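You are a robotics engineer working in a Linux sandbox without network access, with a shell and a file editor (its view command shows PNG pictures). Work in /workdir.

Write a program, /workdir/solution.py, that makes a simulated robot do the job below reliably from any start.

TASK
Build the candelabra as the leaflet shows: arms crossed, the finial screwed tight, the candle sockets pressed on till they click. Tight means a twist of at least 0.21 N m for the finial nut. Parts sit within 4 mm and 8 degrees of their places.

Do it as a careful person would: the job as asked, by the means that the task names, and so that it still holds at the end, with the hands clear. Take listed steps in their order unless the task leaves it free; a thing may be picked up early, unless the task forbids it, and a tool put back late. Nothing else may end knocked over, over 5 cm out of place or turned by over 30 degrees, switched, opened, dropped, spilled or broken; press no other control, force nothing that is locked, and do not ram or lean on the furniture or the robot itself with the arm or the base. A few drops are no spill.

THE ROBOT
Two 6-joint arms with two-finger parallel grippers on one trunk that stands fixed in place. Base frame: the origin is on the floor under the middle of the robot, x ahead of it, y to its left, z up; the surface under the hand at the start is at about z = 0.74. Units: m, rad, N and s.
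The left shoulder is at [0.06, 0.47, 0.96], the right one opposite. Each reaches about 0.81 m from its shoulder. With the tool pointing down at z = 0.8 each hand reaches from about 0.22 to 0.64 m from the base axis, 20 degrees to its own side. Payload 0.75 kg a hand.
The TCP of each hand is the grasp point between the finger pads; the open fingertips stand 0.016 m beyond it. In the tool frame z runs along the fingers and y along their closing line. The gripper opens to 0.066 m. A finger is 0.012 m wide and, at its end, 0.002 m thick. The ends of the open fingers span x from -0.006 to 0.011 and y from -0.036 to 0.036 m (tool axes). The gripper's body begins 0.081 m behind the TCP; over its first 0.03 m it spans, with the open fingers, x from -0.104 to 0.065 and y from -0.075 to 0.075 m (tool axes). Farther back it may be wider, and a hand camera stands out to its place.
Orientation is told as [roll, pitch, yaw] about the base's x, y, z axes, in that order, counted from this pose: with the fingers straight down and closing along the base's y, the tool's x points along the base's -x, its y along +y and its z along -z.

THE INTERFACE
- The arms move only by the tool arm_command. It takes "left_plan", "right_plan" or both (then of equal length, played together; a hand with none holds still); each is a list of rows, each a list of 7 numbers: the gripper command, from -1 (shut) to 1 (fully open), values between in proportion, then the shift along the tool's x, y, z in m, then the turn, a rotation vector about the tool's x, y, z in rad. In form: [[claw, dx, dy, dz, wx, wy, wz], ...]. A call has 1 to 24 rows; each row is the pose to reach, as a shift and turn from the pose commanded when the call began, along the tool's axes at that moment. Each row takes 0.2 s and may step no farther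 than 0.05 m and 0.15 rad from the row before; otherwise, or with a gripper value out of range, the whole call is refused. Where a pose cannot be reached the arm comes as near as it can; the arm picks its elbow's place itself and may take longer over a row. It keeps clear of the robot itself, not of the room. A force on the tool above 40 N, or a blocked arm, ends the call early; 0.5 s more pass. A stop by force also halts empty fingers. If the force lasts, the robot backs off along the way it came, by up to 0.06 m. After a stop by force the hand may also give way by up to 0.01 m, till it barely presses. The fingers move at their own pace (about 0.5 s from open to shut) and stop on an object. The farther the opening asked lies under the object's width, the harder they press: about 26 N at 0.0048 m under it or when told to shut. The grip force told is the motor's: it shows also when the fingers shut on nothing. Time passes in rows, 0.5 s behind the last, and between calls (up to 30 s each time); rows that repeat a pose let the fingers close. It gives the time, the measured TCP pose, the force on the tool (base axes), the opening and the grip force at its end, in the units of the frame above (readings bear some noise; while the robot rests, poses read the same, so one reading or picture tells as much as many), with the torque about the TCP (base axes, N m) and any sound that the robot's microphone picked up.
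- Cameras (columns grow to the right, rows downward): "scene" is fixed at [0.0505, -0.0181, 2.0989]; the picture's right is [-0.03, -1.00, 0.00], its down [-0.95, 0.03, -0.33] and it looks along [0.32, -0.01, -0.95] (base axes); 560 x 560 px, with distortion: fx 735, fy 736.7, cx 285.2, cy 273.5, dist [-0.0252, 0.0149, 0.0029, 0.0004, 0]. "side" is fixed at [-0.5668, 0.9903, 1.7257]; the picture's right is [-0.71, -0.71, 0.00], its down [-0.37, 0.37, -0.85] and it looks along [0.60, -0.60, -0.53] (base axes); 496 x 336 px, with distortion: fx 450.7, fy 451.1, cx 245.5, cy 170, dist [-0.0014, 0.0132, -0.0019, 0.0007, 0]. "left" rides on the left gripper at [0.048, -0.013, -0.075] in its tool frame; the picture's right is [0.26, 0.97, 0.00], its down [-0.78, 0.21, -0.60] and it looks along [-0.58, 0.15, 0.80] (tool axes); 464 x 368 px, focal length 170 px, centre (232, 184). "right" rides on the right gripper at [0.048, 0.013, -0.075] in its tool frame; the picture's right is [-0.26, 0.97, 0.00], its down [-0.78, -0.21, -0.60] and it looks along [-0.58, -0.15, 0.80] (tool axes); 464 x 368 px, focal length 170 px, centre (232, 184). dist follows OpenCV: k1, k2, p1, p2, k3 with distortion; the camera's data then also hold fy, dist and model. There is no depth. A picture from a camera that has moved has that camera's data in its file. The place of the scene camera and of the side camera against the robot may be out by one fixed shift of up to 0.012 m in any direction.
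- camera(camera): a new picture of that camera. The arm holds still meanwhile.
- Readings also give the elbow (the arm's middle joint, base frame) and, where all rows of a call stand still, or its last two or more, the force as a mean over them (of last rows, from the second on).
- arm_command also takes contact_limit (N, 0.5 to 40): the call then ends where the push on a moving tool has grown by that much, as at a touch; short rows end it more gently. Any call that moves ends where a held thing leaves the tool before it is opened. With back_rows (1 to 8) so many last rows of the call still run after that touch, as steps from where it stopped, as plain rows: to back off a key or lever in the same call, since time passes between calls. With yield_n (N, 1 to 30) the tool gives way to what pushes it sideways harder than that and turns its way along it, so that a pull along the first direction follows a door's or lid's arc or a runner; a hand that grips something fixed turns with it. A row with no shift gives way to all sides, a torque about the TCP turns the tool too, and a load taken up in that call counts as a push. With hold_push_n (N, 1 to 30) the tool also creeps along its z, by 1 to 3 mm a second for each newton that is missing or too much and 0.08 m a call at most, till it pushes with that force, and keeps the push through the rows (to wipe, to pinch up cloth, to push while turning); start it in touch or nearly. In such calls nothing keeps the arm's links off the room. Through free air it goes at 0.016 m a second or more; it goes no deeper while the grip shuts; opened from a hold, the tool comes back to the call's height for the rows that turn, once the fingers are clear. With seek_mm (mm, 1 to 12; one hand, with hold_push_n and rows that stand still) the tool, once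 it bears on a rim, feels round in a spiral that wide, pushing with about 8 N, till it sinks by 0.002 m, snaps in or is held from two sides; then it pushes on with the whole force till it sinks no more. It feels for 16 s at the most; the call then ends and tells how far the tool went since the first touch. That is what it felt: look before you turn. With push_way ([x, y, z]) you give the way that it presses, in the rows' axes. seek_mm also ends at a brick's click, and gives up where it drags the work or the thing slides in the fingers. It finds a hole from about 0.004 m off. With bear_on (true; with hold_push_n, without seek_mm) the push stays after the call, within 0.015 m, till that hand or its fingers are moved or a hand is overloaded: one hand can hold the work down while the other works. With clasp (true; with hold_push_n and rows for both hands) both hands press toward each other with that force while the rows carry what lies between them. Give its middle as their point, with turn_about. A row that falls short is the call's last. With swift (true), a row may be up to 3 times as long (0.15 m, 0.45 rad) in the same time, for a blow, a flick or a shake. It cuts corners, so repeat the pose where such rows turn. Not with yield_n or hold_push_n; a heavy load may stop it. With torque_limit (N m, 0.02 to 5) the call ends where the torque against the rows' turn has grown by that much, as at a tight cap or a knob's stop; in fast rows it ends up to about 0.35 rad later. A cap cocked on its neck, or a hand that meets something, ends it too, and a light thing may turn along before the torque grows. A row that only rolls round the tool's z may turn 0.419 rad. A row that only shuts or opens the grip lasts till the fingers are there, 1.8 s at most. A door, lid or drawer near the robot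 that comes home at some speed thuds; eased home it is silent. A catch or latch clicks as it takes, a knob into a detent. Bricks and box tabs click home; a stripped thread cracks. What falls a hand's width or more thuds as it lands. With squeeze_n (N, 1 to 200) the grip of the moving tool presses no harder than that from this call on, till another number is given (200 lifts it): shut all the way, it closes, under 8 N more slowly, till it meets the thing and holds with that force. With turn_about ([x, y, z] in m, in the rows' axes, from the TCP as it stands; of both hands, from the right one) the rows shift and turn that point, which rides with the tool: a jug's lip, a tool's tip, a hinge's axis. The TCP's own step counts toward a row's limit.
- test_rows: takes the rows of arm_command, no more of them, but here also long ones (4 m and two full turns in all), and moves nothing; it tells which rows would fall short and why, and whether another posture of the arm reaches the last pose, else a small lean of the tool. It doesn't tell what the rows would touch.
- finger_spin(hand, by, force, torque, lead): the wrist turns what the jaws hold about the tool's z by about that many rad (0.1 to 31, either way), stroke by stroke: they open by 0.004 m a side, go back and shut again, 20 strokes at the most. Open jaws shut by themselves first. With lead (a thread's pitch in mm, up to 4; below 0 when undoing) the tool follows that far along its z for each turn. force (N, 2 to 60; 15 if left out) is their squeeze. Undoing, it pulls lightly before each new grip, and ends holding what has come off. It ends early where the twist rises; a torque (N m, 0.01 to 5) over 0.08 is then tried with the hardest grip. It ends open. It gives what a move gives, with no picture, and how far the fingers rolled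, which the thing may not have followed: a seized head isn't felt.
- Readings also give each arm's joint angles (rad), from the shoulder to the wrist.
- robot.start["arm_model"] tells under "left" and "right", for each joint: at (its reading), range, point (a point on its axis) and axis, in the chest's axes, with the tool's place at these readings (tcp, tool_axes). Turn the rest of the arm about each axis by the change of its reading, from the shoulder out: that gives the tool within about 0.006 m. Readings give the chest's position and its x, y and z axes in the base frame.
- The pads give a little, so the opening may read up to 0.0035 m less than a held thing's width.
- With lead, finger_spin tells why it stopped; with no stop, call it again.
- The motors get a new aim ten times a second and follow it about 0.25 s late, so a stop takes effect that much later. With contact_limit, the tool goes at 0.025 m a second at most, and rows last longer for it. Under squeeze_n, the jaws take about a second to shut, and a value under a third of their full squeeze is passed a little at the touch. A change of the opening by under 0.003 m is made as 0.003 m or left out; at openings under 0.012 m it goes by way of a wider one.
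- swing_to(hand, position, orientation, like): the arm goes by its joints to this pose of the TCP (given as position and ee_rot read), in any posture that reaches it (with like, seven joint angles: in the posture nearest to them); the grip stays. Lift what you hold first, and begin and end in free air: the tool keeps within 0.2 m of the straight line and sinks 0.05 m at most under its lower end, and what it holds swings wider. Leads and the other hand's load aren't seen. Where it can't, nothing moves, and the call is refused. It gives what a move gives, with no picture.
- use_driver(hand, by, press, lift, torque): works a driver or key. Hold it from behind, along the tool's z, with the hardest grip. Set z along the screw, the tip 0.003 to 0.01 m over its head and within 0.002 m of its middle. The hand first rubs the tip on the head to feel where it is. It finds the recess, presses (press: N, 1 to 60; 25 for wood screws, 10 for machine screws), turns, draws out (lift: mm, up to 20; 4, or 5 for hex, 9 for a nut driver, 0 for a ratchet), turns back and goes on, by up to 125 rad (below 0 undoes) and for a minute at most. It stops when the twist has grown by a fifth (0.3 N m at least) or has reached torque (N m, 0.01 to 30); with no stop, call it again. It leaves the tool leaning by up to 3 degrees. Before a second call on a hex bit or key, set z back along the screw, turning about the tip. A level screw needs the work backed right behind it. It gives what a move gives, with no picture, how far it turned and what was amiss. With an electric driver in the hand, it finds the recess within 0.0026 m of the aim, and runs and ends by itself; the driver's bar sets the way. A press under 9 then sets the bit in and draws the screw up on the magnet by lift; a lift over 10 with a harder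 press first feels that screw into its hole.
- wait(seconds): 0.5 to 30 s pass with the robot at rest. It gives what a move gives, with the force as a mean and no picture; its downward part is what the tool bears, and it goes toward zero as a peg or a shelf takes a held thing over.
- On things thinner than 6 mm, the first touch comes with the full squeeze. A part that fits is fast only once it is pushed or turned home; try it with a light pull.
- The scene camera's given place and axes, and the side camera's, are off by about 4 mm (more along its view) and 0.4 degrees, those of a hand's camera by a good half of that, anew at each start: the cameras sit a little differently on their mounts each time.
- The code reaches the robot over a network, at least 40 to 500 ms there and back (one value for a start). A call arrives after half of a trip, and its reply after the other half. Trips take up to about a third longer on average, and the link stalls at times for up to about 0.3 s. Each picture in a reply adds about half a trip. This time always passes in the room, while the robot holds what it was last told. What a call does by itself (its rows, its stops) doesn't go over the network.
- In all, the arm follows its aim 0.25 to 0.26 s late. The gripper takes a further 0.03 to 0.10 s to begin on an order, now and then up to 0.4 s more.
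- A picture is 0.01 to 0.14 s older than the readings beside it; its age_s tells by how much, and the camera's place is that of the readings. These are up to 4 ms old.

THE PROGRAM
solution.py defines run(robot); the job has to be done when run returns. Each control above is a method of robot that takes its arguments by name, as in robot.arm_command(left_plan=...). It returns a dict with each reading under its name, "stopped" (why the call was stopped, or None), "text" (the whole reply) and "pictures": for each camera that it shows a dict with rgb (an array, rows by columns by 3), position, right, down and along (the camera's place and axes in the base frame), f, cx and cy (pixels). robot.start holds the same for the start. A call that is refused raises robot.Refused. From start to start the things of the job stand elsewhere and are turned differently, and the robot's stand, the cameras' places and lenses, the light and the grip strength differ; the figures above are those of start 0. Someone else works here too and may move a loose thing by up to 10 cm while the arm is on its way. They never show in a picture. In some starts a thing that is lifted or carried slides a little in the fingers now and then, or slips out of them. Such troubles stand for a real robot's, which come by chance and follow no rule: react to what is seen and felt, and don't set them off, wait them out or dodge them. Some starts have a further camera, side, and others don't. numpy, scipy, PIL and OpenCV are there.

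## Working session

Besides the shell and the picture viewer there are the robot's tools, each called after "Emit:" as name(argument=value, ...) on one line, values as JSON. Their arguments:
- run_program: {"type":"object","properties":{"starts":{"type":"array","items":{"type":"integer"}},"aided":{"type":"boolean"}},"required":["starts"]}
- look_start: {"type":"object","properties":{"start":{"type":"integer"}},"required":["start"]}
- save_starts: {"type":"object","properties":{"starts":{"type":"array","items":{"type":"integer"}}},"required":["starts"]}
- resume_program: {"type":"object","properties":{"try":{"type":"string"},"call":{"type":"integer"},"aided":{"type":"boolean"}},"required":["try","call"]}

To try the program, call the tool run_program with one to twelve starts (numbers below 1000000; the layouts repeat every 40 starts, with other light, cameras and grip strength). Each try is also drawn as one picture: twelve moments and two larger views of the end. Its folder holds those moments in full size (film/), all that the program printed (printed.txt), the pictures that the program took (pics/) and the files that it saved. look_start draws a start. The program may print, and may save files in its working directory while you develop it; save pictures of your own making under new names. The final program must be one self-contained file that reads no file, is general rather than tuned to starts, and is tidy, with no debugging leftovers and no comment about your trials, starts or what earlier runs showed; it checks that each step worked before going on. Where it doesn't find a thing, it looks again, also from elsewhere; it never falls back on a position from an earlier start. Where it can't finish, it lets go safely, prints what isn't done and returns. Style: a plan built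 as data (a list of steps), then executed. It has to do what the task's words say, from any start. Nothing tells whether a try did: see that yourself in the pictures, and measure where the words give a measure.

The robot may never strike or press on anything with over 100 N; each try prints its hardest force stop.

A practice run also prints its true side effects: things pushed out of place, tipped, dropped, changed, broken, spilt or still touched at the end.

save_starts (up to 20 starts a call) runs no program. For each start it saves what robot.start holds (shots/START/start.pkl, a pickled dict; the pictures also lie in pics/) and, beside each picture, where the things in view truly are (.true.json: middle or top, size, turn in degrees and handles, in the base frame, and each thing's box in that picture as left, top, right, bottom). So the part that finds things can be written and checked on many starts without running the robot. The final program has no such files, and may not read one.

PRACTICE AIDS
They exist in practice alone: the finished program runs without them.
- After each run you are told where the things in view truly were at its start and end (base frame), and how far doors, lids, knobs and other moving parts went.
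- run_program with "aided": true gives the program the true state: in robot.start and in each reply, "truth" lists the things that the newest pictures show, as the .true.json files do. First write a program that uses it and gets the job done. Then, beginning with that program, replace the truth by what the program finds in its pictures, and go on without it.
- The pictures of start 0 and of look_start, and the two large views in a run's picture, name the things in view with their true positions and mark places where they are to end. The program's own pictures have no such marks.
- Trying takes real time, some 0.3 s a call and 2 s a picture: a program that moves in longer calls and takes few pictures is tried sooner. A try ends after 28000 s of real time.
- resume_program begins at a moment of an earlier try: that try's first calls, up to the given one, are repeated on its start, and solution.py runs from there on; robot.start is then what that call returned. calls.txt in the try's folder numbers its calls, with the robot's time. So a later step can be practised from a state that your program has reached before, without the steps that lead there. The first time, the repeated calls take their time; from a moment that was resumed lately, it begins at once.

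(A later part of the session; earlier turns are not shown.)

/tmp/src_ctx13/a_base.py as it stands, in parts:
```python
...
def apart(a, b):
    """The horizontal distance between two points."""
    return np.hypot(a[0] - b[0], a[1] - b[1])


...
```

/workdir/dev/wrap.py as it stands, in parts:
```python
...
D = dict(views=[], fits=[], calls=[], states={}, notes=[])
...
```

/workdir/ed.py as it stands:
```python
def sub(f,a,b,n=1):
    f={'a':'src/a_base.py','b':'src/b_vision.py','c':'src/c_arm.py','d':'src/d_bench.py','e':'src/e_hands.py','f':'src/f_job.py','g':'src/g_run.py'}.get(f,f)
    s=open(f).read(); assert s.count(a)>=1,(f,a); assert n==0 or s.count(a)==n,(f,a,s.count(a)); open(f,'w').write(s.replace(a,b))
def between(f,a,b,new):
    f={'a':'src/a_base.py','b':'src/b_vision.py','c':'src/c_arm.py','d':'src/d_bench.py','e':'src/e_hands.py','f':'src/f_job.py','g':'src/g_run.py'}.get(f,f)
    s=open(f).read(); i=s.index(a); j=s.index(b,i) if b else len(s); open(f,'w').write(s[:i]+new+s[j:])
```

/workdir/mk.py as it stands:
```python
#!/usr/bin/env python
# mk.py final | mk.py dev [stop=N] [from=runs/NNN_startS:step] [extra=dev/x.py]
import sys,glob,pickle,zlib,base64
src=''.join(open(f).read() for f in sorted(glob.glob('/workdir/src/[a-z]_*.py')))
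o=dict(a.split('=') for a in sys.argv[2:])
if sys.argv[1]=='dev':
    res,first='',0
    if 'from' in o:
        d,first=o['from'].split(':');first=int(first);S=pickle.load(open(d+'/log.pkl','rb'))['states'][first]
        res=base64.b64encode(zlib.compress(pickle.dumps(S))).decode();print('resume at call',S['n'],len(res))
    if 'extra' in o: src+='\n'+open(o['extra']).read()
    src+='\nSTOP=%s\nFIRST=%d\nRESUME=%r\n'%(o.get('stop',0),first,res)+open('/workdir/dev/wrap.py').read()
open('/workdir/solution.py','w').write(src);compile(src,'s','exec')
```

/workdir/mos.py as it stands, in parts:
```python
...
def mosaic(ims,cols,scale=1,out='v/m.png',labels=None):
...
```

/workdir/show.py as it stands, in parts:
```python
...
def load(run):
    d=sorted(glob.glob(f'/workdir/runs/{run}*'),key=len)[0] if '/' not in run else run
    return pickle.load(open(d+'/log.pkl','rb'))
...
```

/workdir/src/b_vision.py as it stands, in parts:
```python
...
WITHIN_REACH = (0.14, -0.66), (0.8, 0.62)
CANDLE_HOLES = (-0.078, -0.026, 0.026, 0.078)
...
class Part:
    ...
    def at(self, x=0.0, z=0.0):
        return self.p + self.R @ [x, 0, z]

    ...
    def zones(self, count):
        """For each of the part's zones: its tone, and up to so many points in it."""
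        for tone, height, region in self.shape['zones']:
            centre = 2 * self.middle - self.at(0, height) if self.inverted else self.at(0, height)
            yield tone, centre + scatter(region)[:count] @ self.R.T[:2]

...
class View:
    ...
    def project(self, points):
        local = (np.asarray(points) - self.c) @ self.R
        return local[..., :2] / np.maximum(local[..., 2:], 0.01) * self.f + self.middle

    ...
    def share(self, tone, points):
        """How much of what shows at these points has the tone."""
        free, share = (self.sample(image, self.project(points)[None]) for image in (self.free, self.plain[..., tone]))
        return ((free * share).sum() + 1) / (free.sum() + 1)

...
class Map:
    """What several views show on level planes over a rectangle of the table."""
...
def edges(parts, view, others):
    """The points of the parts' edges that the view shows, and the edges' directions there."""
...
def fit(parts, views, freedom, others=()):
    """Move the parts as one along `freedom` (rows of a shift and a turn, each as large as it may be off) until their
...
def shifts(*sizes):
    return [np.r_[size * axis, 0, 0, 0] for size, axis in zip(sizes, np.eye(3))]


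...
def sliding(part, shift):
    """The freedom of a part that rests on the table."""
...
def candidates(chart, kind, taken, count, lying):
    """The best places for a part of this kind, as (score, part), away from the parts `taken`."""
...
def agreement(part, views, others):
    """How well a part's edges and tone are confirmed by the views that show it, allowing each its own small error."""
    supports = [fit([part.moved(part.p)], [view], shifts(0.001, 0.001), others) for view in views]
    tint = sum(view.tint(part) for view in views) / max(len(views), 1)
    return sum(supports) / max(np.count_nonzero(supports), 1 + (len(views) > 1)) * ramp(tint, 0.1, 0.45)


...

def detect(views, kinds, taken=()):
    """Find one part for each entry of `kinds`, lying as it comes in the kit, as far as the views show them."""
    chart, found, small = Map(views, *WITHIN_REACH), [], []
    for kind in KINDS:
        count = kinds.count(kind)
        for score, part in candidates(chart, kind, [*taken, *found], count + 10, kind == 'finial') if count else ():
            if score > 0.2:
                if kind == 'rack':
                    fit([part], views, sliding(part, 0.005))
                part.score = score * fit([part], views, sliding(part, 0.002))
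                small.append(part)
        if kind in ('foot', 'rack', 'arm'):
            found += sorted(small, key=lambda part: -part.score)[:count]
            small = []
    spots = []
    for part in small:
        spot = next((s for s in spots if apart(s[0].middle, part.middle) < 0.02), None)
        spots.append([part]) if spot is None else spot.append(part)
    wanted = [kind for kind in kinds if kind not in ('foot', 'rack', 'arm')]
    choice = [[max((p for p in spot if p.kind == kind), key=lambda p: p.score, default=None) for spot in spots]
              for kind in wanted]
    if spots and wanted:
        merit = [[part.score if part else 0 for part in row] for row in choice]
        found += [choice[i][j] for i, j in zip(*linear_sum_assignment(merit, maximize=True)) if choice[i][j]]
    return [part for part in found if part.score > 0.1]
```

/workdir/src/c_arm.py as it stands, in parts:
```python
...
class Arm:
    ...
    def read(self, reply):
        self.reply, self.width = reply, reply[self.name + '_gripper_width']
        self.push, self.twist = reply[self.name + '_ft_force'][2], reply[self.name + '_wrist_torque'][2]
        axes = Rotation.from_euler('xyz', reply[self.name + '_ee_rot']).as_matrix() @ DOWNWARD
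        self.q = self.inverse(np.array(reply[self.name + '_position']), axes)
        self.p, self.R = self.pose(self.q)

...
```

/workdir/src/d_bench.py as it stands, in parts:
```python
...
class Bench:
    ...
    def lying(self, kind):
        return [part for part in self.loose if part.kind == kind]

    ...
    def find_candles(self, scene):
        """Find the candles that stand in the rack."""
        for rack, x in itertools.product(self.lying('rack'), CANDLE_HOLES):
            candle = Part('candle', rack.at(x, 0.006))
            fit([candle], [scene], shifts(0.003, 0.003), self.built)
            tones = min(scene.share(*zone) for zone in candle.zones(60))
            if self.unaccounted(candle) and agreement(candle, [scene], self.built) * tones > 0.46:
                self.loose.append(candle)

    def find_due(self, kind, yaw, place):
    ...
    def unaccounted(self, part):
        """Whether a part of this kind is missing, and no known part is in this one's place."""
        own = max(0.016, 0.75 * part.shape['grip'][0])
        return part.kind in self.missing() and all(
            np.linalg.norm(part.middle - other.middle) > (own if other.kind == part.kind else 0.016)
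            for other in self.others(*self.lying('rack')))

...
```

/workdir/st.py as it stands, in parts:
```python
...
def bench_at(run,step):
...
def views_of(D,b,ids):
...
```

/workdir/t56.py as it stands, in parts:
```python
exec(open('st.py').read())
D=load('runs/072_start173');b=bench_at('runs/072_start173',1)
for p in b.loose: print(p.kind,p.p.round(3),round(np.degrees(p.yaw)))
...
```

View /workdir/v/m.png

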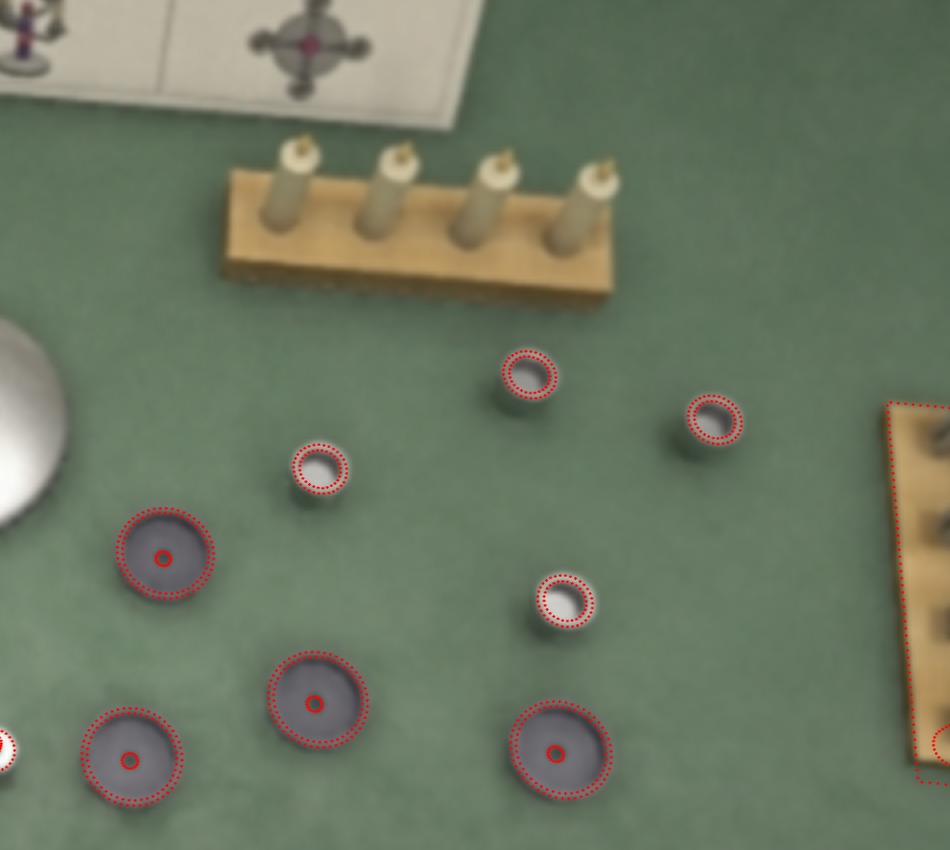

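```bash
cd /workdir && python3 - <<'E'
from ed import *
sub('b','''def detect(views, kinds, taken=()):''','''def candles_in(rack, view, others):
    """The candles that stand in a rack."""
    for x in CANDLE_HOLES:
        candle = Part('candle', rack.at(x, 0.006))
        fit([candle], [view], shifts(0.003, 0.003), others)
        if agreement(candle, [view], others) * min(view.share(*zone) for zone in candle.zones(60)) > 0.46:
            yield candle


def detect(views, kinds, taken=()):''')
E
./mk.py dev; ls runs | wc -l; ls runs/*/log.pkl | wc -l; ls shots | wc -l; cat off.py | head -30
cat > t57.py <<'E'
exec(open('st.py').read())
import glob
for d in sorted(glob.glob('runs/06[789]_*')+glob.glob('runs/07[012]_*')):
    try: D=pickle.load(open(d+'/log.pkl','rb'))
    except Exception: continue
    if 1 not in D['states']: continue
    b=bench_at(d,1)
    i=[i for i,v in enumerate(D['views']) if v['h']=='scene'][1]
    w,=views_of(D,b,[i]);v=D['views'][i]
    T=np.array([t['centre'] for t in v['truth'] if t['name']=='taper candle']).reshape(-1,3)
    chart=Map([w],*WITHIN_REACH);out=[]
    for score,part in candidates(chart,'rack',[b.foot],11,False):
        if score>0.1:
            fit([part],[w],sliding(part,0.005));s=fit([part],[w],sliding(part,0.002))
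            n=len(list(candles_in(part,w,[])))
            out.append(('T' if apart(part.p,T.mean(0))<.02 else 'f',round(score,2),round(float(s),2),n))
    print(d[5:],out,flush=True)
E
time timeout 570 python3 t57.py
```

```text
213
198
40
# offline helpers
import pickle,sys,time,glob
exec(''.join(open(f).read() for f in sorted(glob.glob('/workdir/src/[a-z]_*.py'))))
from mos import mosaic
from lay import layout
np.set_printoptions(precision=4,suppress=True,linewidth=200)
ALL=['foot','rack','arm','arm','purple bead','purple bead','pink bead','finial','spacer']+['ring']*4+['socket']*4
class Fake:
    Refused=RuntimeError
    def __init__(s,n): s.start=pickle.load(open(f'/workdir/shots/{n%40}/start.pkl','rb'))
def old_view(arm,v):
    w=View(dict(f=v['f'],cx=232.,cy=184.,position=v['c'],right=v['R'][:,0],down=v['R'][:,1],along=v['R'][:,2],rgb=v['rgb']))
    w.eye,w.q=arm,v.get('q2',v['q']);w.c,w.R=arm.camera(w.q);p,R=arm.pose(w.q)
    w.hide_fingers([p+finger_points(v['width'],side,(0.016,-0.06))@R.T for side in(-1,1)])
    return w
def draw(view,parts,scale=2,label=True,gamma=1):
    im=cv2.resize(np.uint8(255*np.clip(view.rgb[...,::-1]*(.6+.4*view.free[...,None])/255,0,1)**gamma),None,fx=scale,fy=scale,interpolation=cv2.INTER_CUBIC)
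    for p in parts:
        u=view.project(p.outline(view)[0])
        for a in u:
            if abs(a).max()<2000: cv2.circle(im,tuple(np.int32(((a+.5)*scale-.5)*8)),4,(0,0,255),-1,cv2.LINE_AA,3)
        a=view.project(p.p)*scale
        if label and abs(a).max()<3000: cv2.putText(im,'%s %.2f'%(p.kind[:3],getattr(p,'score',0)),(int(a[0])+10,int(a[1])-12),0,.4,(0,255,255),1,cv2.LINE_AA)
    return im
067_start201 [('T', 0.84, 0.93, 4), ('f', 0.49, 0.62, 0), ('f', 0.3, 0.24, 0), ('f', 0.28, 0.15, 0), ('f', 0.28, 0.13, 0), ('f', 0.26, 0.25, 1), ('f', 0.26, 0.19, 1), ('f', 0.26, 0.19, 1), ('f', 0.26, 0.15, 0), ('f', 0.26, 0.15, 0), ('f', 0.25, 0.19, 0)]
067_start202 [('T', 0.9, 1.0, 4), ('f', 0.76, 0.52, 1), ('f', 0.3, 0.15, 0), ('f', 0.29, 0.12, 0), ('f', 0.29, 0.09, 0), ('f', 0.28, 0.17, 0), ('f', 0.26, 0.16, 1), ('f', 0.26, 0.18, 0), ('f', 0.26, 0.23, 1), ('f', 0.25, 0.2, 0), ('f', 0.25, 0.21, 0)]
067_start207 [('f', 0.69, 0.53, 0), ('T', 0.61, 0.99, 4), ('f', 0.35, 0.45, 1), ('f', 0.29, 0.21, 2), ('f', 0.28, 0.25, 1), ('f', 0.28, 0.25, 1), ('f', 0.28, 0.12, 1), ('f', 0.27, 0.13, 1), ('f', 0.26, 0.15, 1), ('f', 0.26, 0.17, 1), ('f', 0.25, 0.26, 1)]
067_start208 [('T', 0.8, 0.89, 4), ('f', 0.62, 0.54, 0), ('f', 0.46, 0.56, 0), ('f', 0.34, 0.52, 0), ('f', 0.33, 0.38, 0), ('f', 0.3, 0.13, 0), ('f', 0.3, 0.14, 0), ('f', 0.29, 0.5, 0), ('f', 0.28, 0.21, 0), ('f', 0.27, 0.12, 0), ('f', 0.26, 0.15, 1)]
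068_start140 [('T', 0.85, 0.98, 4), ('f', 0.63, 0.66, 0), ('f', 0.28, 0.17, 1), ('f', 0.27, 0.19, 1), ('f', 0.27, 0.19, 1), ('f', 0.26, 0.18, 0), ('f', 0.25, 0.26, 0), ('f', 0.25, 0.19, 0), ('f', 0.24, 0.19, 2), ('f', 0.23, 0.12, 0), ('f', 0.23, 0.17, 2)]
068_start141 [('T', 0.89, 0.92, 4), ('f', 0.63, 0.63, 0), ('f', 0.36, 0.36, 0), ('f', 0.3, 0.26, 1), ('f', 0.3, 0.17, 0), ('f', 0.29, 0.23, 0), ('f', 0.28, 0.19, 0), ('f', 0.27, 0.29, 0), ('f', 0.27, 0.44, 0), ('f', 0.26, 0.14, 1), ('f', 0.26, 0.18, 1)]
068_start142 [('T', 0.89, 1.0, 4), ('f', 0.64, 0.68, 0), ('f', 0.29, 0.11, 0), ('f', 0.29, 0.15, 1), ('f', 0.28, 0.11, 0), ('f', 0.27, 0.14, 0), ('f', 0.26, 0.12, 0), ('f', 0.25, 0.11, 0), ('f', 0.25, 0.07, 0), ('f', 0.23, 0.18, 0), ('f', 0.23, 0.25, 1)]
068_start143 [('T', 0.8, 0.92, 4), ('f', 0.35, 0.21, 0), ('f', 0.3, 0.23, 1), ('f', 0.3, 0.16, 0), ('f', 0.3, 0.15, 0), ('f', 0.27, 0.09, 0), ('f', 0.26, 0.13, 0), ('f', 0.26, 0.16, 1), ('f', 0.25, 0.2, 1), ('f', 0.25, 0.15, 1), ('f', 0.24, 0.27, 1)]
068_start144 [('T', 0.66, 0.99, 4), ('f', 0.65, 0.53, 0), ('f', 0.29, 0.24, 1), ('f', 0.29, 0.16, 1), ('f', 0.29, 0.19, 1), ('f', 0.28, 0.12, 1), ('f', 0.27, 0.23, 0), ('f', 0.25, 0.26, 1), ('f', 0.25, 0.15, 1), ('f', 0.25, 0.15, 1), ('f', 0.25, 0.26, 2)]
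068_start145 [('T', 0.64, 0.99, 4), ('f', 0.63, 0.53, 2), ('f', 0.29, 0.26, 0), ('f', 0.29, 0.15, 1), ('f', 0.29, 0.21, 2), ('f', 0.29, 0.16, 0), ('f', 0.28, 0.24, 1), ('f', 0.27, 0.27, 1), ('f', 0.27, 0.15, 0), ('f', 0.25, 0.13, 1), ('f', 0.25, 0.23, 1)]
068_start146 [('f', 0.59, 0.52, 0), ('T', 0.55, 0.97, 4), ('f', 0.32, 0.16, 0), ('f', 0.31, 0.19, 0), ('f', 0.29, 0.22, 1), ('f', 0.28, 0.16, 0), ('f', 0.28, 0.2, 1), ('f', 0.27, 0.23, 1), ('f', 0.25, 0.18, 0), ('f', 0.25, 0.15, 0), ('f', 0.24, 0.14, 1)]
068_start147 [('T', 0.93, 1.0, 4), ('f', 0.62, 0.6, 0), ('f', 0.29, 0.15, 0), ('f', 0.29, 0.17, 0), ('f', 0.28, 0.19, 0), ('f', 0.28, 0.22, 0), ('f', 0.27, 0.19, 0), ('f', 0.27, 0.16, 0), ('f', 0.26, 0.17, 0), ('f', 0.26, 0.16, 0), ('f', 0.26, 0.13, 0)]
068_start202 [('T', 0.9, 1.0, 4), ('f', 0.76, 0.53, 4), ('f', 0.3, 0.1, 0), ('f', 0.29, 0.13, 0), ('f', 0.29, 0.1, 0), ('f', 0.28, 0.17, 0), ('f', 0.26, 0.15, 0), ('f', 0.26, 0.18, 1), ('f', 0.26, 0.17, 0), ('f', 0.25, 0.2, 1), ('f', 0.25, 0.21, 0)]
068_start208 [('T', 0.81, 0.9, 4), ('f', 0.62, 0.56, 0), ('f', 0.46, 0.56, 0), ('f', 0.34, 0.49, 0), ('f', 0.33, 0.38, 0), ('f', 0.3, 0.12, 0), ('f', 0.3, 0.14, 0), ('f', 0.29, 0.5, 0), ('f', 0.28, 0.26, 0), ('f', 0.27, 0.14, 0), ('f', 0.26, 0.13, 1)]
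069_start143 [('T', 0.8, 0.93, 4), ('f', 0.35, 0.2, 0), ('f', 0.3, 0.23, 1), ('f', 0.3, 0.18, 0), ('f', 0.3, 0.14, 0), ('f', 0.27, 0.1, 0), ('f', 0.26, 0.13, 0), ('f', 0.26, 0.18, 1), ('f', 0.25, 0.21, 1), ('f', 0.25, 0.14, 1), ('f', 0.24, 0.25, 1)]
069_start145 [('T', 0.64, 0.99, 4), ('f', 0.63, 0.53, 2), ('f', 0.29, 0.25, 2), ('f', 0.29, 0.26, 1), ('f', 0.29, 0.18, 1), ('f', 0.29, 0.15, 0), ('f', 0.28, 0.25, 0), ('f', 0.27, 0.25, 1), ('f', 0.27, 0.13, 0), ('f', 0.26, 0.22, 1), ('f', 0.26, 0.16, 1)]
069_start148 [('T', 0.94, 0.98, 4), ('f', 0.63, 0.49, 0), ('f', 0.29, 0.15, 0), ('f', 0.29, 0.16, 0), ('f', 0.29, 0.11, 0), ('f', 0.26, 0.2, 1), ('f', 0.26, 0.18, 0), ('f', 0.26, 0.15, 1), ('f', 0.25, 0.2, 1), ('f', 0.24, 0.12, 1), ('f', 0.23, 0.26, 1)]
069_start149 [('T', 0.72, 0.87, 4), ('f', 0.61, 0.56, 0), ('f', 0.33, 0.55, 0), ('f', 0.31, 0.17, 0), ('f', 0.3, 0.2, 0), ('f', 0.3, 0.23, 1), ('f', 0.29, 0.21, 1), ('f', 0.27, 0.19, 0), ('f', 0.26, 0.2, 0), ('f', 0.26, 0.2, 0), ('f', 0.25, 0.18, 1)]
069_start150 [('T', 0.91, 1.0, 4), ('f', 0.64, 0.63, 3), ('f', 0.3, 0.13, 0), ('f', 0.29, 0.14, 0), ('f', 0.29, 0.18, 0), ('f', 0.28, 0.16, 0), ('f', 0.25, 0.14, 0), ('f', 0.25, 0.16, 0), ('f', 0.25, 0.23, 0), ('f', 0.25, 0.27, 0), ('f', 0.23, 0.29, 1)]
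069_start151 [('T', 0.87, 0.88, 4), ('f', 0.45, 0.66, 0), ('f', 0.3, 0.14, 0), ('f', 0.29, 0.15, 0), ('f', 0.28, 0.1, 0), ('f', 0.28, 0.17, 0), ('f', 0.26, 0.12, 1), ('f', 0.25, 0.27, 1), ('f', 0.25, 0.21, 0), ('f', 0.25, 0.36, 0), ('f', 0.23, 0.15, 0)]
069_start152 [('T', 0.67, 0.9, 4), ('f', 0.45, 0.56, 1), ('f', 0.31, 0.15, 0), ('f', 0.31, 0.15, 1), ('f', 0.3, 0.2, 1), ('f', 0.28, 0.2, 0), ('f', 0.27, 0.14, 0), ('f', 0.27, 0.21, 1), ('f', 0.26, 0.28, 0), ('f', 0.26, 0.18, 0), ('f', 0.25, 0.24, 1)]
069_start153 [('T', 0.9, 0.93, 4), ('f', 0.42, 0.24, 2), ('f', 0.3, 0.13, 0), ('f', 0.29, 0.12, 0), ('f', 0.29, 0.11, 0), ('f', 0.26, 0.26, 0), ('f', 0.26, 0.15, 0), ('f', 0.26, 0.19, 1), ('f', 0.26, 0.1, 1), ('f', 0.24, 0.18, 1), ('f', 0.24, 0.17, 1)]
069_start154 [('T', 0.74, 0.93, 4), ('f', 0.64, 0.57, 0), ('f', 0.32, 0.15, 0), ('f', 0.29, 0.24, 0), ('f', 0.28, 0.19, 0), ('f', 0.27, 0.24, 0), ('f', 0.27, 0.16, 1), ('f', 0.26, 0.22, 0), ('f', 0.26, 0.27, 0), ('f', 0.26, 0.16, 0), ('f', 0.25, 0.36, 0)]
069_start208 [('T', 0.81, 0.9, 4), ('f', 0.62, 0.55, 0), ('f', 0.46, 0.55, 0), ('f', 0.34, 0.5, 0), ('f', 0.33, 0.39, 0), ('f', 0.3, 0.14, 0), ('f', 0.3, 0.13, 0), ('f', 0.29, 0.5, 0), ('f', 0.28, 0.17, 0), ('f', 0.27, 0.13, 0), ('f', 0.26, 0.12, 1)]
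070_start155 [('T', 0.82, 0.83, 4), ('f', 0.3, 0.09, 0), ('f', 0.3, 0.17, 0), ('f', 0.29, 0.17, 1), ('f', 0.28, 0.19, 1), ('f', 0.27, 0.14, 1), ('f', 0.26, 0.12, 0), ('f', 0.26, 0.14, 1), ('f', 0.26, 0.14, 0), ('f', 0.23, 0.25, 1), ('f', 0.22, 0.13, 0)]
070_start156 [('T', 0.92, 0.92, 4), ('f', 0.46, 0.53, 0), ('f', 0.29, 0.08, 0), ('f', 0.29, 0.12, 0), ('f', 0.29, 0.13, 0), ('f', 0.28, 0.12, 0), ('f', 0.25, 0.14, 0), ('f', 0.25, 0.23, 1), ('f', 0.25, 0.33, 1), ('f', 0.25, 0.13, 0), ('f', 0.24, 0.17, 1)]
070_start157 [('T', 0.94, 1.0, 4), ('f', 0.67, 0.49, 3), ('f', 0.29, 0.09, 1), ('f', 0.28, 0.13, 0), ('f', 0.28, 0.11, 0), ('f', 0.26, 0.15, 0), ('f', 0.26, 0.14, 0), ('f', 0.26, 0.25, 0), ('f', 0.25, 0.1, 0), ('f', 0.24, 0.18, 1), ('f', 0.24, 0.21, 1)]
070_start158 [('T', 0.71, 0.9, 4), ('f', 0.63, 0.53, 0), ('f', 0.41, 0.62, 0), ('f', 0.3, 0.17, 0), ('f', 0.3, 0.15, 0), ('f', 0.28, 0.21, 0), ('f', 0.28, 0.23, 0), ('f', 0.27, 0.18, 0), ('f', 0.27, 0.27, 2), ('f', 0.27, 0.34, 0), ('f', 0.26, 0.19, 1)]
070_start159 [('T', 0.93, 1.0, 4), ('f', 0.6, 0.66, 4), ('f', 0.29, 0.15, 2), ('f', 0.28, 0.17, 1), ('f', 0.28, 0.21, 1), ('f', 0.27, 0.2, 1), ('f', 0.25, 0.19, 0), ('f', 0.25, 0.15, 1), ('f', 0.25, 0.19, 0), ('f', 0.25, 0.18, 0), ('f', 0.24, 0.16, 1)]
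070_start160 [('T', 0.82, 0.85, 4), ('f', 0.57, 0.58, 0), ('f', 0.3, 0.1, 0), ('f', 0.3, 0.19, 0), ('f', 0.29, 0.11, 0), ('f', 0.28, 0.15, 0), ('f', 0.27, 0.15, 0), ('f', 0.27, 0.18, 1), ('f', 0.27, 0.12, 0), ('f', 0.26, 0.15, 0), ('f', 0.26, 0.17, 1)]
070_start161 [('T', 0.64, 0.97, 4), ('f', 0.62, 0.56, 0), ('f', 0.35, 0.39, 1), ('f', 0.34, 0.47, 0), ('f', 0.3, 0.19, 0), ('f', 0.3, 0.22, 1), ('f', 0.29, 0.44, 0), ('f', 0.27, 0.18, 1), ('f', 0.27, 0.3, 1), ('f', 0.27, 0.25, 0), ('f', 0.27, 0.2, 0)]
070_start162 [('T', 0.69, 0.97, 4), ('f', 0.63, 0.55, 0), ('f', 0.36, 0.36, 0), ('f', 0.29, 0.1, 0), ('f', 0.29, 0.18, 0), ('f', 0.28, 0.16, 1), ('f', 0.28, 0.15, 0), ('f', 0.27, 0.22, 0), ('f', 0.26, 0.16, 0), ('f', 0.25, 0.16, 0), ('f', 0.25, 0.22, 1)]
070_start163 [('T', 0.9, 0.93, 4), ('f', 0.56, 0.57, 1), ('f', 0.29, 0.22, 1), ('f', 0.29, 0.11, 0), ('f', 0.29, 0.15, 1), ('f', 0.27, 0.13, 0), ('f', 0.26, 0.14, 1), ('f', 0.26, 0.16, 0), ('f', 0.26, 0.18, 0), ('f', 0.25, 0.21, 0), ('f', 0.24, 0.26, 0)]
070_start164 [('T', 0.87, 0.94, 4), ('f', 0.64, 0.54, 2), ('f', 0.28, 0.1, 0), ('f', 0.27, 0.13, 0), ('f', 0.27, 0.23, 0), ('f', 0.27, 0.19, 0), ('f', 0.25, 0.18, 1), ('f', 0.24, 0.23, 0), ('f', 0.24, 0.23, 1), ('f', 0.23, 0.19, 0), ('f', 0.23, 0.22, 1)]
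070_start165 [('T', 0.9, 0.96, 4), ('f', 0.37, 0.37, 1), ('f', 0.3, 0.24, 0), ('f', 0.29, 0.2, 0), ('f', 0.28, 0.19, 0), ('f', 0.28, 0.22, 0), ('f', 0.26, 0.31, 1), ('f', 0.26, 0.25, 1), ('f', 0.26, 0.21, 1), ('f', 0.25, 0.22, 1), ('f', 0.23, 0.31, 0)]
070_start166 [('T', 0.92, 0.95, 4), ('f', 0.51, 0.59, 1), ('f', 0.3, 0.13, 0), ('f', 0.28, 0.19, 0), ('f', 0.28, 0.1, 0), ('f', 0.27, 0.12, 0), ('f', 0.26, 0.2, 1), ('f', 0.26, 0.19, 1), ('f', 0.25, 0.23, 1), ('f', 0.25, 0.18, 1), ('f', 0.23, 0.24, 1)]
071_start157 [('T', 0.94, 1.0, 4), ('f', 0.66, 0.5, 3), ('f', 0.29, 0.08, 1), ('f', 0.28, 0.14, 0), ('f', 0.28, 0.12, 0), ('f', 0.26, 0.12, 1), ('f', 0.26, 0.16, 1), ('f', 0.26, 0.23, 0), ('f', 0.25, 0.12, 0), ('f', 0.25, 0.16, 1), ('f', 0.24, 0.21, 1)]
071_start159 [('T', 0.93, 1.0, 4), ('f', 0.6, 0.66, 1), ('f', 0.29, 0.14, 2), ('f', 0.28, 0.23, 1), ('f', 0.27, 0.18, 1), ('f', 0.26, 0.21, 1), ('f', 0.26, 0.11, 0), ('f', 0.25, 0.19, 2), ('f', 0.25, 0.17, 1), ('f', 0.24, 0.2, 0), ('f', 0.24, 0.17, 0)]
071_start160 [('T', 0.81, 0.84, 4), ('f', 0.56, 0.6, 0), ('f', 0.3, 0.11, 0), ('f', 0.3, 0.19, 0), ('f', 0.29, 0.12, 0), ('f', 0.28, 0.16, 0), ('f', 0.28, 0.13, 0), ('f', 0.27, 0.14, 0), ('f', 0.27, 0.12, 0), ('f', 0.26, 0.14, 0), ('f', 0.26, 0.16, 1)]
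071_start167 [('T', 0.92, 0.98, 4), ('f', 0.64, 0.57, 0), ('f', 0.3, 0.15, 0), ('f', 0.29, 0.22, 1), ('f', 0.29, 0.11, 0), ('f', 0.28, 0.3, 0), ('f', 0.27, 0.11, 0), ('f', 0.26, 0.22, 1), ('f', 0.26, 0.11, 1), ('f', 0.25, 0.18, 0), ('f', 0.25, 0.18, 1)]
071_start168 [('T', 0.8, 0.99, 4), ('f', 0.4, 0.34, 2), ('f', 0.29, 0.09, 0), ('f', 0.29, 0.1, 0), ('f', 0.28, 0.14, 0), ('f', 0.25, 0.15, 0), ('f', 0.25, 0.18, 0), ('f', 0.24, 0.18, 0), ('f', 0.24, 0.2, 0), ('f', 0.24, 0.22, 2), ('f', 0.23, 0.18, 0)]
071_start169 [('T', 0.67, 0.88, 4), ('f', 0.61, 0.59, 0), ('f', 0.31, 0.17, 0), ('f', 0.3, 0.32, 1), ('f', 0.29, 0.26, 0), ('f', 0.27, 0.3, 0), ('f', 0.27, 0.25, 1), ('f', 0.27, 0.23, 1), ('f', 0.27, 0.23, 1), ('f', 0.24, 0.26, 0), ('f', 0.23, 0.22, 0)]
071_start170 [('T', 0.9, 1.0, 4), ('f', 0.44, 0.39, 0), ('f', 0.29, 0.27, 1), ('f', 0.29, 0.14, 0), ('f', 0.28, 0.12, 0), ('f', 0.28, 0.16, 0), ('f', 0.25, 0.11, 1), ('f', 0.25, 0.14, 1), ('f', 0.24, 0.13, 0), ('f', 0.24, 0.19, 0), ('f', 0.24, 0.18, 0)]
071_start171 [('T', 0.62, 0.83, 4), ('f', 0.6, 0.57, 0), ('f', 0.36, 0.55, 0), ('f', 0.31, 0.24, 0), ('f', 0.3, 0.28, 1), ('f', 0.3, 0.29, 0), ('f', 0.28, 0.2, 0), ('f', 0.28, 0.2, 1), ('f', 0.26, 0.37, 0), ('f', 0.26, 0.24, 1), ('f', 0.26, 0.26, 0)]
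071_start172 [('T', 0.87, 0.97, 4), ('f', 0.66, 0.58, 0), ('f', 0.29, 0.19, 0), ('f', 0.29, 0.16, 0), ('f', 0.28, 0.3, 1), ('f', 0.28, 0.17, 0), ('f', 0.26, 0.22, 1), ('f', 0.26, 0.2, 0), ('f', 0.25, 0.18, 1), ('f', 0.25, 0.18, 1), ('f', 0.25, 0.19, 1)]
071_start173 [('T', 0.5, 0.86, 4), ('f', 0.41, 0.94, 1), ('f', 0.33, 0.16, 0), ('f', 0.31, 0.24, 0), ('f', 0.3, 0.17, 1), ('f', 0.29, 0.25, 0), ('f', 0.29, 0.27, 1), ('f', 0.28, 0.26, 0), ('f', 0.28, 0.43, 0), ('f', 0.24, 0.24, 1), ('f', 0.21, 0.16, 0)]
072_start170 [('T', 0.91, 1.0, 4), ('f', 0.44, 0.36, 0), ('f', 0.29, 0.26, 1), ('f', 0.29, 0.16, 1), ('f', 0.29, 0.12, 0), ('f', 0.28, 0.16, 0), ('f', 0.25, 0.18, 0), ('f', 0.24, 0.13, 1), ('f', 0.24, 0.13, 0), ('f', 0.24, 0.18, 1), ('f', 0.24, 0.17, 0)]
072_start173 [('T', 0.49, 0.43, 4), ('f', 0.41, 0.95, 1), ('f', 0.33, 0.18, 0), ('f', 0.33, 0.37, 0), ('f', 0.3, 0.13, 1), ('f', 0.29, 0.23, 0), ('f', 0.28, 0.28, 1), ('f', 0.27, 0.25, 1), ('f', 0.25, 0.22, 1), ('f', 0.22, 0.26, 0), ('f', 0.22, 0.18, 0)]
072_start174 [('T', 0.87, 0.84, 4), ('f', 0.65, 0.63, 0), ('f', 0.29, 0.16, 0), ('f', 0.28, 0.24, 0), ('f', 0.28, 0.18, 0), ('f', 0.27, 0.15, 0), ('f', 0.27, 0.2, 0), ('f', 0.26, 0.19, 1), ('f', 0.26, 0.09, 0), ('f', 0.26, 0.24, 1), ('f', 0.25, 0.21, 0)]
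072_start175 [('T', 0.84, 0.87, 4), ('f', 0.62, 0.56, 0), ('f', 0.3, 0.09, 0), ('f', 0.29, 0.23, 1), ('f', 0.28, 0.15, 0), ('f', 0.27, 0.19, 1), ('f', 0.26, 0.2, 1), ('f', 0.26, 0.17, 1), ('f', 0.26, 0.13, 1), ('f', 0.25, 0.2, 1), ('f', 0.24, 0.22, 0)]
072_start176 [('T', 0.66, 0.87, 4), ('f', 0.64, 0.57, 0), ('f', 0.33, 0.2, 0), ('f', 0.31, 0.24, 0), ('f', 0.28, 0.15, 1), ('f', 0.27, 0.26, 0), ('f', 0.26, 0.3, 1), ('f', 0.25, 0.3, 1), ('f', 0.25, 0.15, 0), ('f', 0.24, 0.15, 1), ('f', 0.24, 0.19, 1)]
072_start177 [('T', 0.69, 0.92, 4), ('f', 0.52, 0.55, 0), ('f', 0.31, 0.22, 0), ('f', 0.29, 0.1, 0), ('f', 0.29, 0.15, 0), ('f', 0.28, 0.16, 0), ('f', 0.28, 0.17, 1), ('f', 0.27, 0.13, 1), ('f', 0.26, 0.15, 1), ('f', 0.25, 0.32, 1), ('f', 0.25, 0.18, 1)]
072_start178 [('T', 0.87, 0.86, 4), ('f', 0.63, 0.55, 1), ('f', 0.29, 0.1, 0), ('f', 0.29, 0.2, 0), ('f', 0.29, 0.19, 0), ('f', 0.28, 0.16, 0), ('f', 0.27, 0.13, 0), ('f', 0.26, 0.11, 1), ('f', 0.26, 0.2, 0), ('f', 0.23, 0.25, 0), ('f', 0.23, 0.19, 1)]
072_start179 [('T', 0.87, 0.87, 4), ('f', 0.48, 0.36, 0), ('f', 0.3, 0.19, 0), ('f', 0.29, 0.14, 0), ('f', 0.28, 0.21, 0), ('f', 0.27, 0.21, 1), ('f', 0.27, 0.14, 0), ('f', 0.26, 0.19, 1), ('f', 0.26, 0.3, 1), ('f', 0.25, 0.29, 1), ('f', 0.24, 0.2, 0)]
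072_start180 [('T', 0.91, 0.99, 4), ('f', 0.63, 0.6, 0), ('f', 0.28, 0.17, 2), ('f', 0.28, 0.13, 2), ('f', 0.28, 0.17, 2), ('f', 0.27, 0.2, 0), ('f', 0.26, 0.21, 0), ('f', 0.26, 0.36, 1), ('f', 0.25, 0.21, 0), ('f', 0.25, 0.15, 1), ('f', 0.24, 0.19, 0)]
072_start44 [('T', 0.76, 0.85, 4), ('f', 0.59, 0.57, 0), ('f', 0.29, 0.09, 0), ('f', 0.29, 0.17, 0), ('f', 0.28, 0.15, 0), ('f', 0.26, 0.22, 0), ('f', 0.26, 0.26, 1), ('f', 0.26, 0.21, 1), ('f', 0.25, 0.18, 1), ('f', 0.24, 0.19, 0), ('f', 0.23, 0.19, 0)]
real	2m48.379s
user	3m33.708s
sys	0m5.604s
```

```bash
cd /workdir && cat > t58.py <<'E'
exec(open('st.py').read())
ims=[]
for run in ('runs/072_start173','runs/071_start173','runs/072_start175'):
  D=load(run);b=bench_at(run,1)
  i=[i for i,v in enumerate(D['views']) if v['h']=='scene'][1]
  w,=views_of(D,b,[i]);chart=Map([w],*WITHIN_REACH)
  C=candidates(chart,'rack',[b.foot],2,False)
  def pic(p):
    im=cv2.resize(np.uint8(np.clip(w.rgb[...,::-1],0,255)),None,fx=3,fy=3,interpolation=cv2.INTER_CUBIC)
    for a in w.project(edges([p],w,[])[0]): cv2.circle(im,tuple(np.int32(((a+.5)*3-.5)*8)),6,(0,0,255),-1,cv2.LINE_AA,3)
    c=np.clip(w.project(p.middle)*3,200,560*3-200).astype(int)
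    return im[c[1]-150:c[1]+130,c[0]-200:c[0]+200]
  p=C[0][1];ims.append(pic(p));print(p.p,np.degrees(p.yaw))
  print(fit([p],[w],sliding(p,.005)),fit([p],[w],sliding(p,.002)),p.p,np.degrees(p.yaw));ims.append(pic(p))
  ims.append(pic(C[1][1]))
mosaic(ims,3)
E
python3 t58.py
```

```text
[ 0.608 -0.28   0.74 ] 88.23549820560804
0.46344978 0.43277335 [ 0.6159 -0.2811  0.74  ] 84.9877344184468
[ 0.612 -0.278  0.74 ] 92.24620598874064
0.84788793 0.8577379 [ 0.6206 -0.2791  0.74  ] 89.34593572422048
[ 0.462 -0.294  0.74 ] 72.1926813020074
0.8731343 0.86567163 [ 0.4628 -0.2933  0.74  ] 73.49834553979757
```

View /workdir/v/m.png

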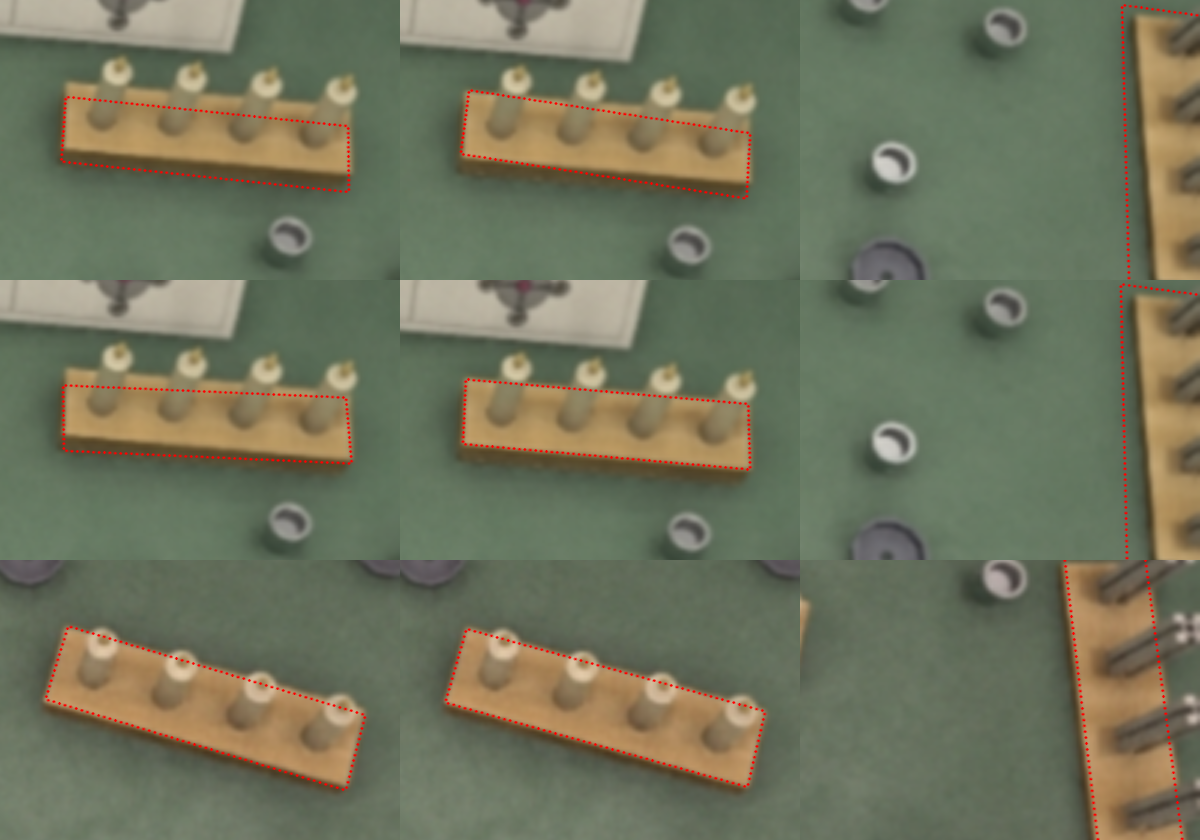

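```bash
cd /workdir && python3 - <<'E'
from ed import *
sub('b','''                if kind == 'rack':
                    fit([part], views, sliding(part, 0.005))
                part.score = score * fit([part], views, sliding(part, 0.002))
                small.append(part)
''','''                if kind == 'rack':
                    for shift in (0.01, 0.003):
                        fit([part], views, sliding(part, shift))
                    score *= 0.4 + 0.15 * len(list(candles_in(part, views[0], taken)))
                part.score = score * fit([part], views, sliding(part, 0.002))
                small.append(part)
''')
sub('d','''        for rack, x in itertools.product(self.lying('rack'), CANDLE_HOLES):
            candle = Part('candle', rack.at(x, 0.006))
            fit([candle], [scene], shifts(0.003, 0.003), self.built)
            tones = min(scene.share(*zone) for zone in candle.zones(60))
            if self.unaccounted(candle) and agreement(candle, [scene], self.built) * tones > 0.46:
                self.loose.append(candle)
''','''        for rack in self.lying('rack'):
            self.loose += filter(self.unaccounted, list(candles_in(rack, scene, self.built)))
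''')
E
./mk.py dev
cat > t57.py <<'E'
exec(open('st.py').read())
import glob
res=[]
for d in sorted(glob.glob('runs/06[789]_*')+glob.glob('runs/07[012]_*')):
    try: D=pickle.load(open(d+'/log.pkl','rb'))
    except Exception: continue
    if 1 not in D['states']: continue
    b=bench_at(d,1)
    i=[i for i,v in enumerate(D['views']) if v['h']=='scene'][1]
    w,=views_of(D,b,[i]);v=D['views'][i]
    T=np.array([t['centre'] for t in v['truth'] if t['name']=='taper candle']).reshape(-1,3)
    chart=Map([w],*WITHIN_REACH);out=[]
    for score,part in candidates(chart,'rack',[b.foot],4,False):
        if score>0.2:
            for sh in (.01,.003): fit([part],[w],sliding(part,sh))
            n=len(list(candles_in(part,w,[])));s=fit([part],[w],sliding(part,0.002))
            out.append((apart(part.p,T.mean(0))<.02,score*s*(.4+.15*n),n,float(s)))
    t=[o for o in out if o[0]][0];f=max([o[1] for o in out if not o[0]],default=0)
    res.append((round(t[1]/max(f,1e-3),2),d[5:],round(t[1],2),t[2],round(t[3],2)))
print(len(res));print(sorted(res)[:6]);print(sorted(res,key=lambda r:r[4])[:4]);print(min(r[3] for r in res))
E
time timeout 570 python3 t57.py
```

```text
56
[(np.float32(1.94), '072_start173', np.float32(0.41), 4, 0.85), (np.float32(2.0), '071_start173', np.float32(0.42), 4, 0.86), (np.float32(2.23), '071_start168', np.float32(0.79), 4, 0.99), (np.float32(2.65), '069_start150', np.float32(0.91), 4, 1.0), (np.float32(2.71), '069_start145', np.float32(0.63), 4, 0.99), (np.float32(2.76), '068_start145', np.float32(0.63), 4, 0.99)]
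[(np.float32(24.99), '070_start155', np.float32(0.68), 4, 0.83), (np.float32(4.04), '071_start171', np.float32(0.51), 4, 0.83), (np.float32(5.29), '070_start160', np.float32(0.69), 4, 0.84), (np.float32(5.21), '071_start160', np.float32(0.68), 4, 0.84)]
4
real	2m32.964s
user	2m50.491s
sys	0m5.306s
```

```bash
cd /workdir && python3 - <<'E'
from ed import *
sub('d','''            self.loose += filter(self.unaccounted, list(candles_in(rack, scene, self.built)))
''','''            for candle in candles_in(rack, scene, self.built):
                if self.unaccounted(candle):
                    self.loose.append(candle)
''')
E
./mk.py dev && python3 -c "import ast;ast.parse(open('solution.py').read())"; rm -rf /tmp/src_ctx15; cp -r src /tmp/src_ctx15; df -h /workdir | tail -1; du -sh runs
```

```text
/dev/vda        252G   30G   52G  37% /
26G	runs
```

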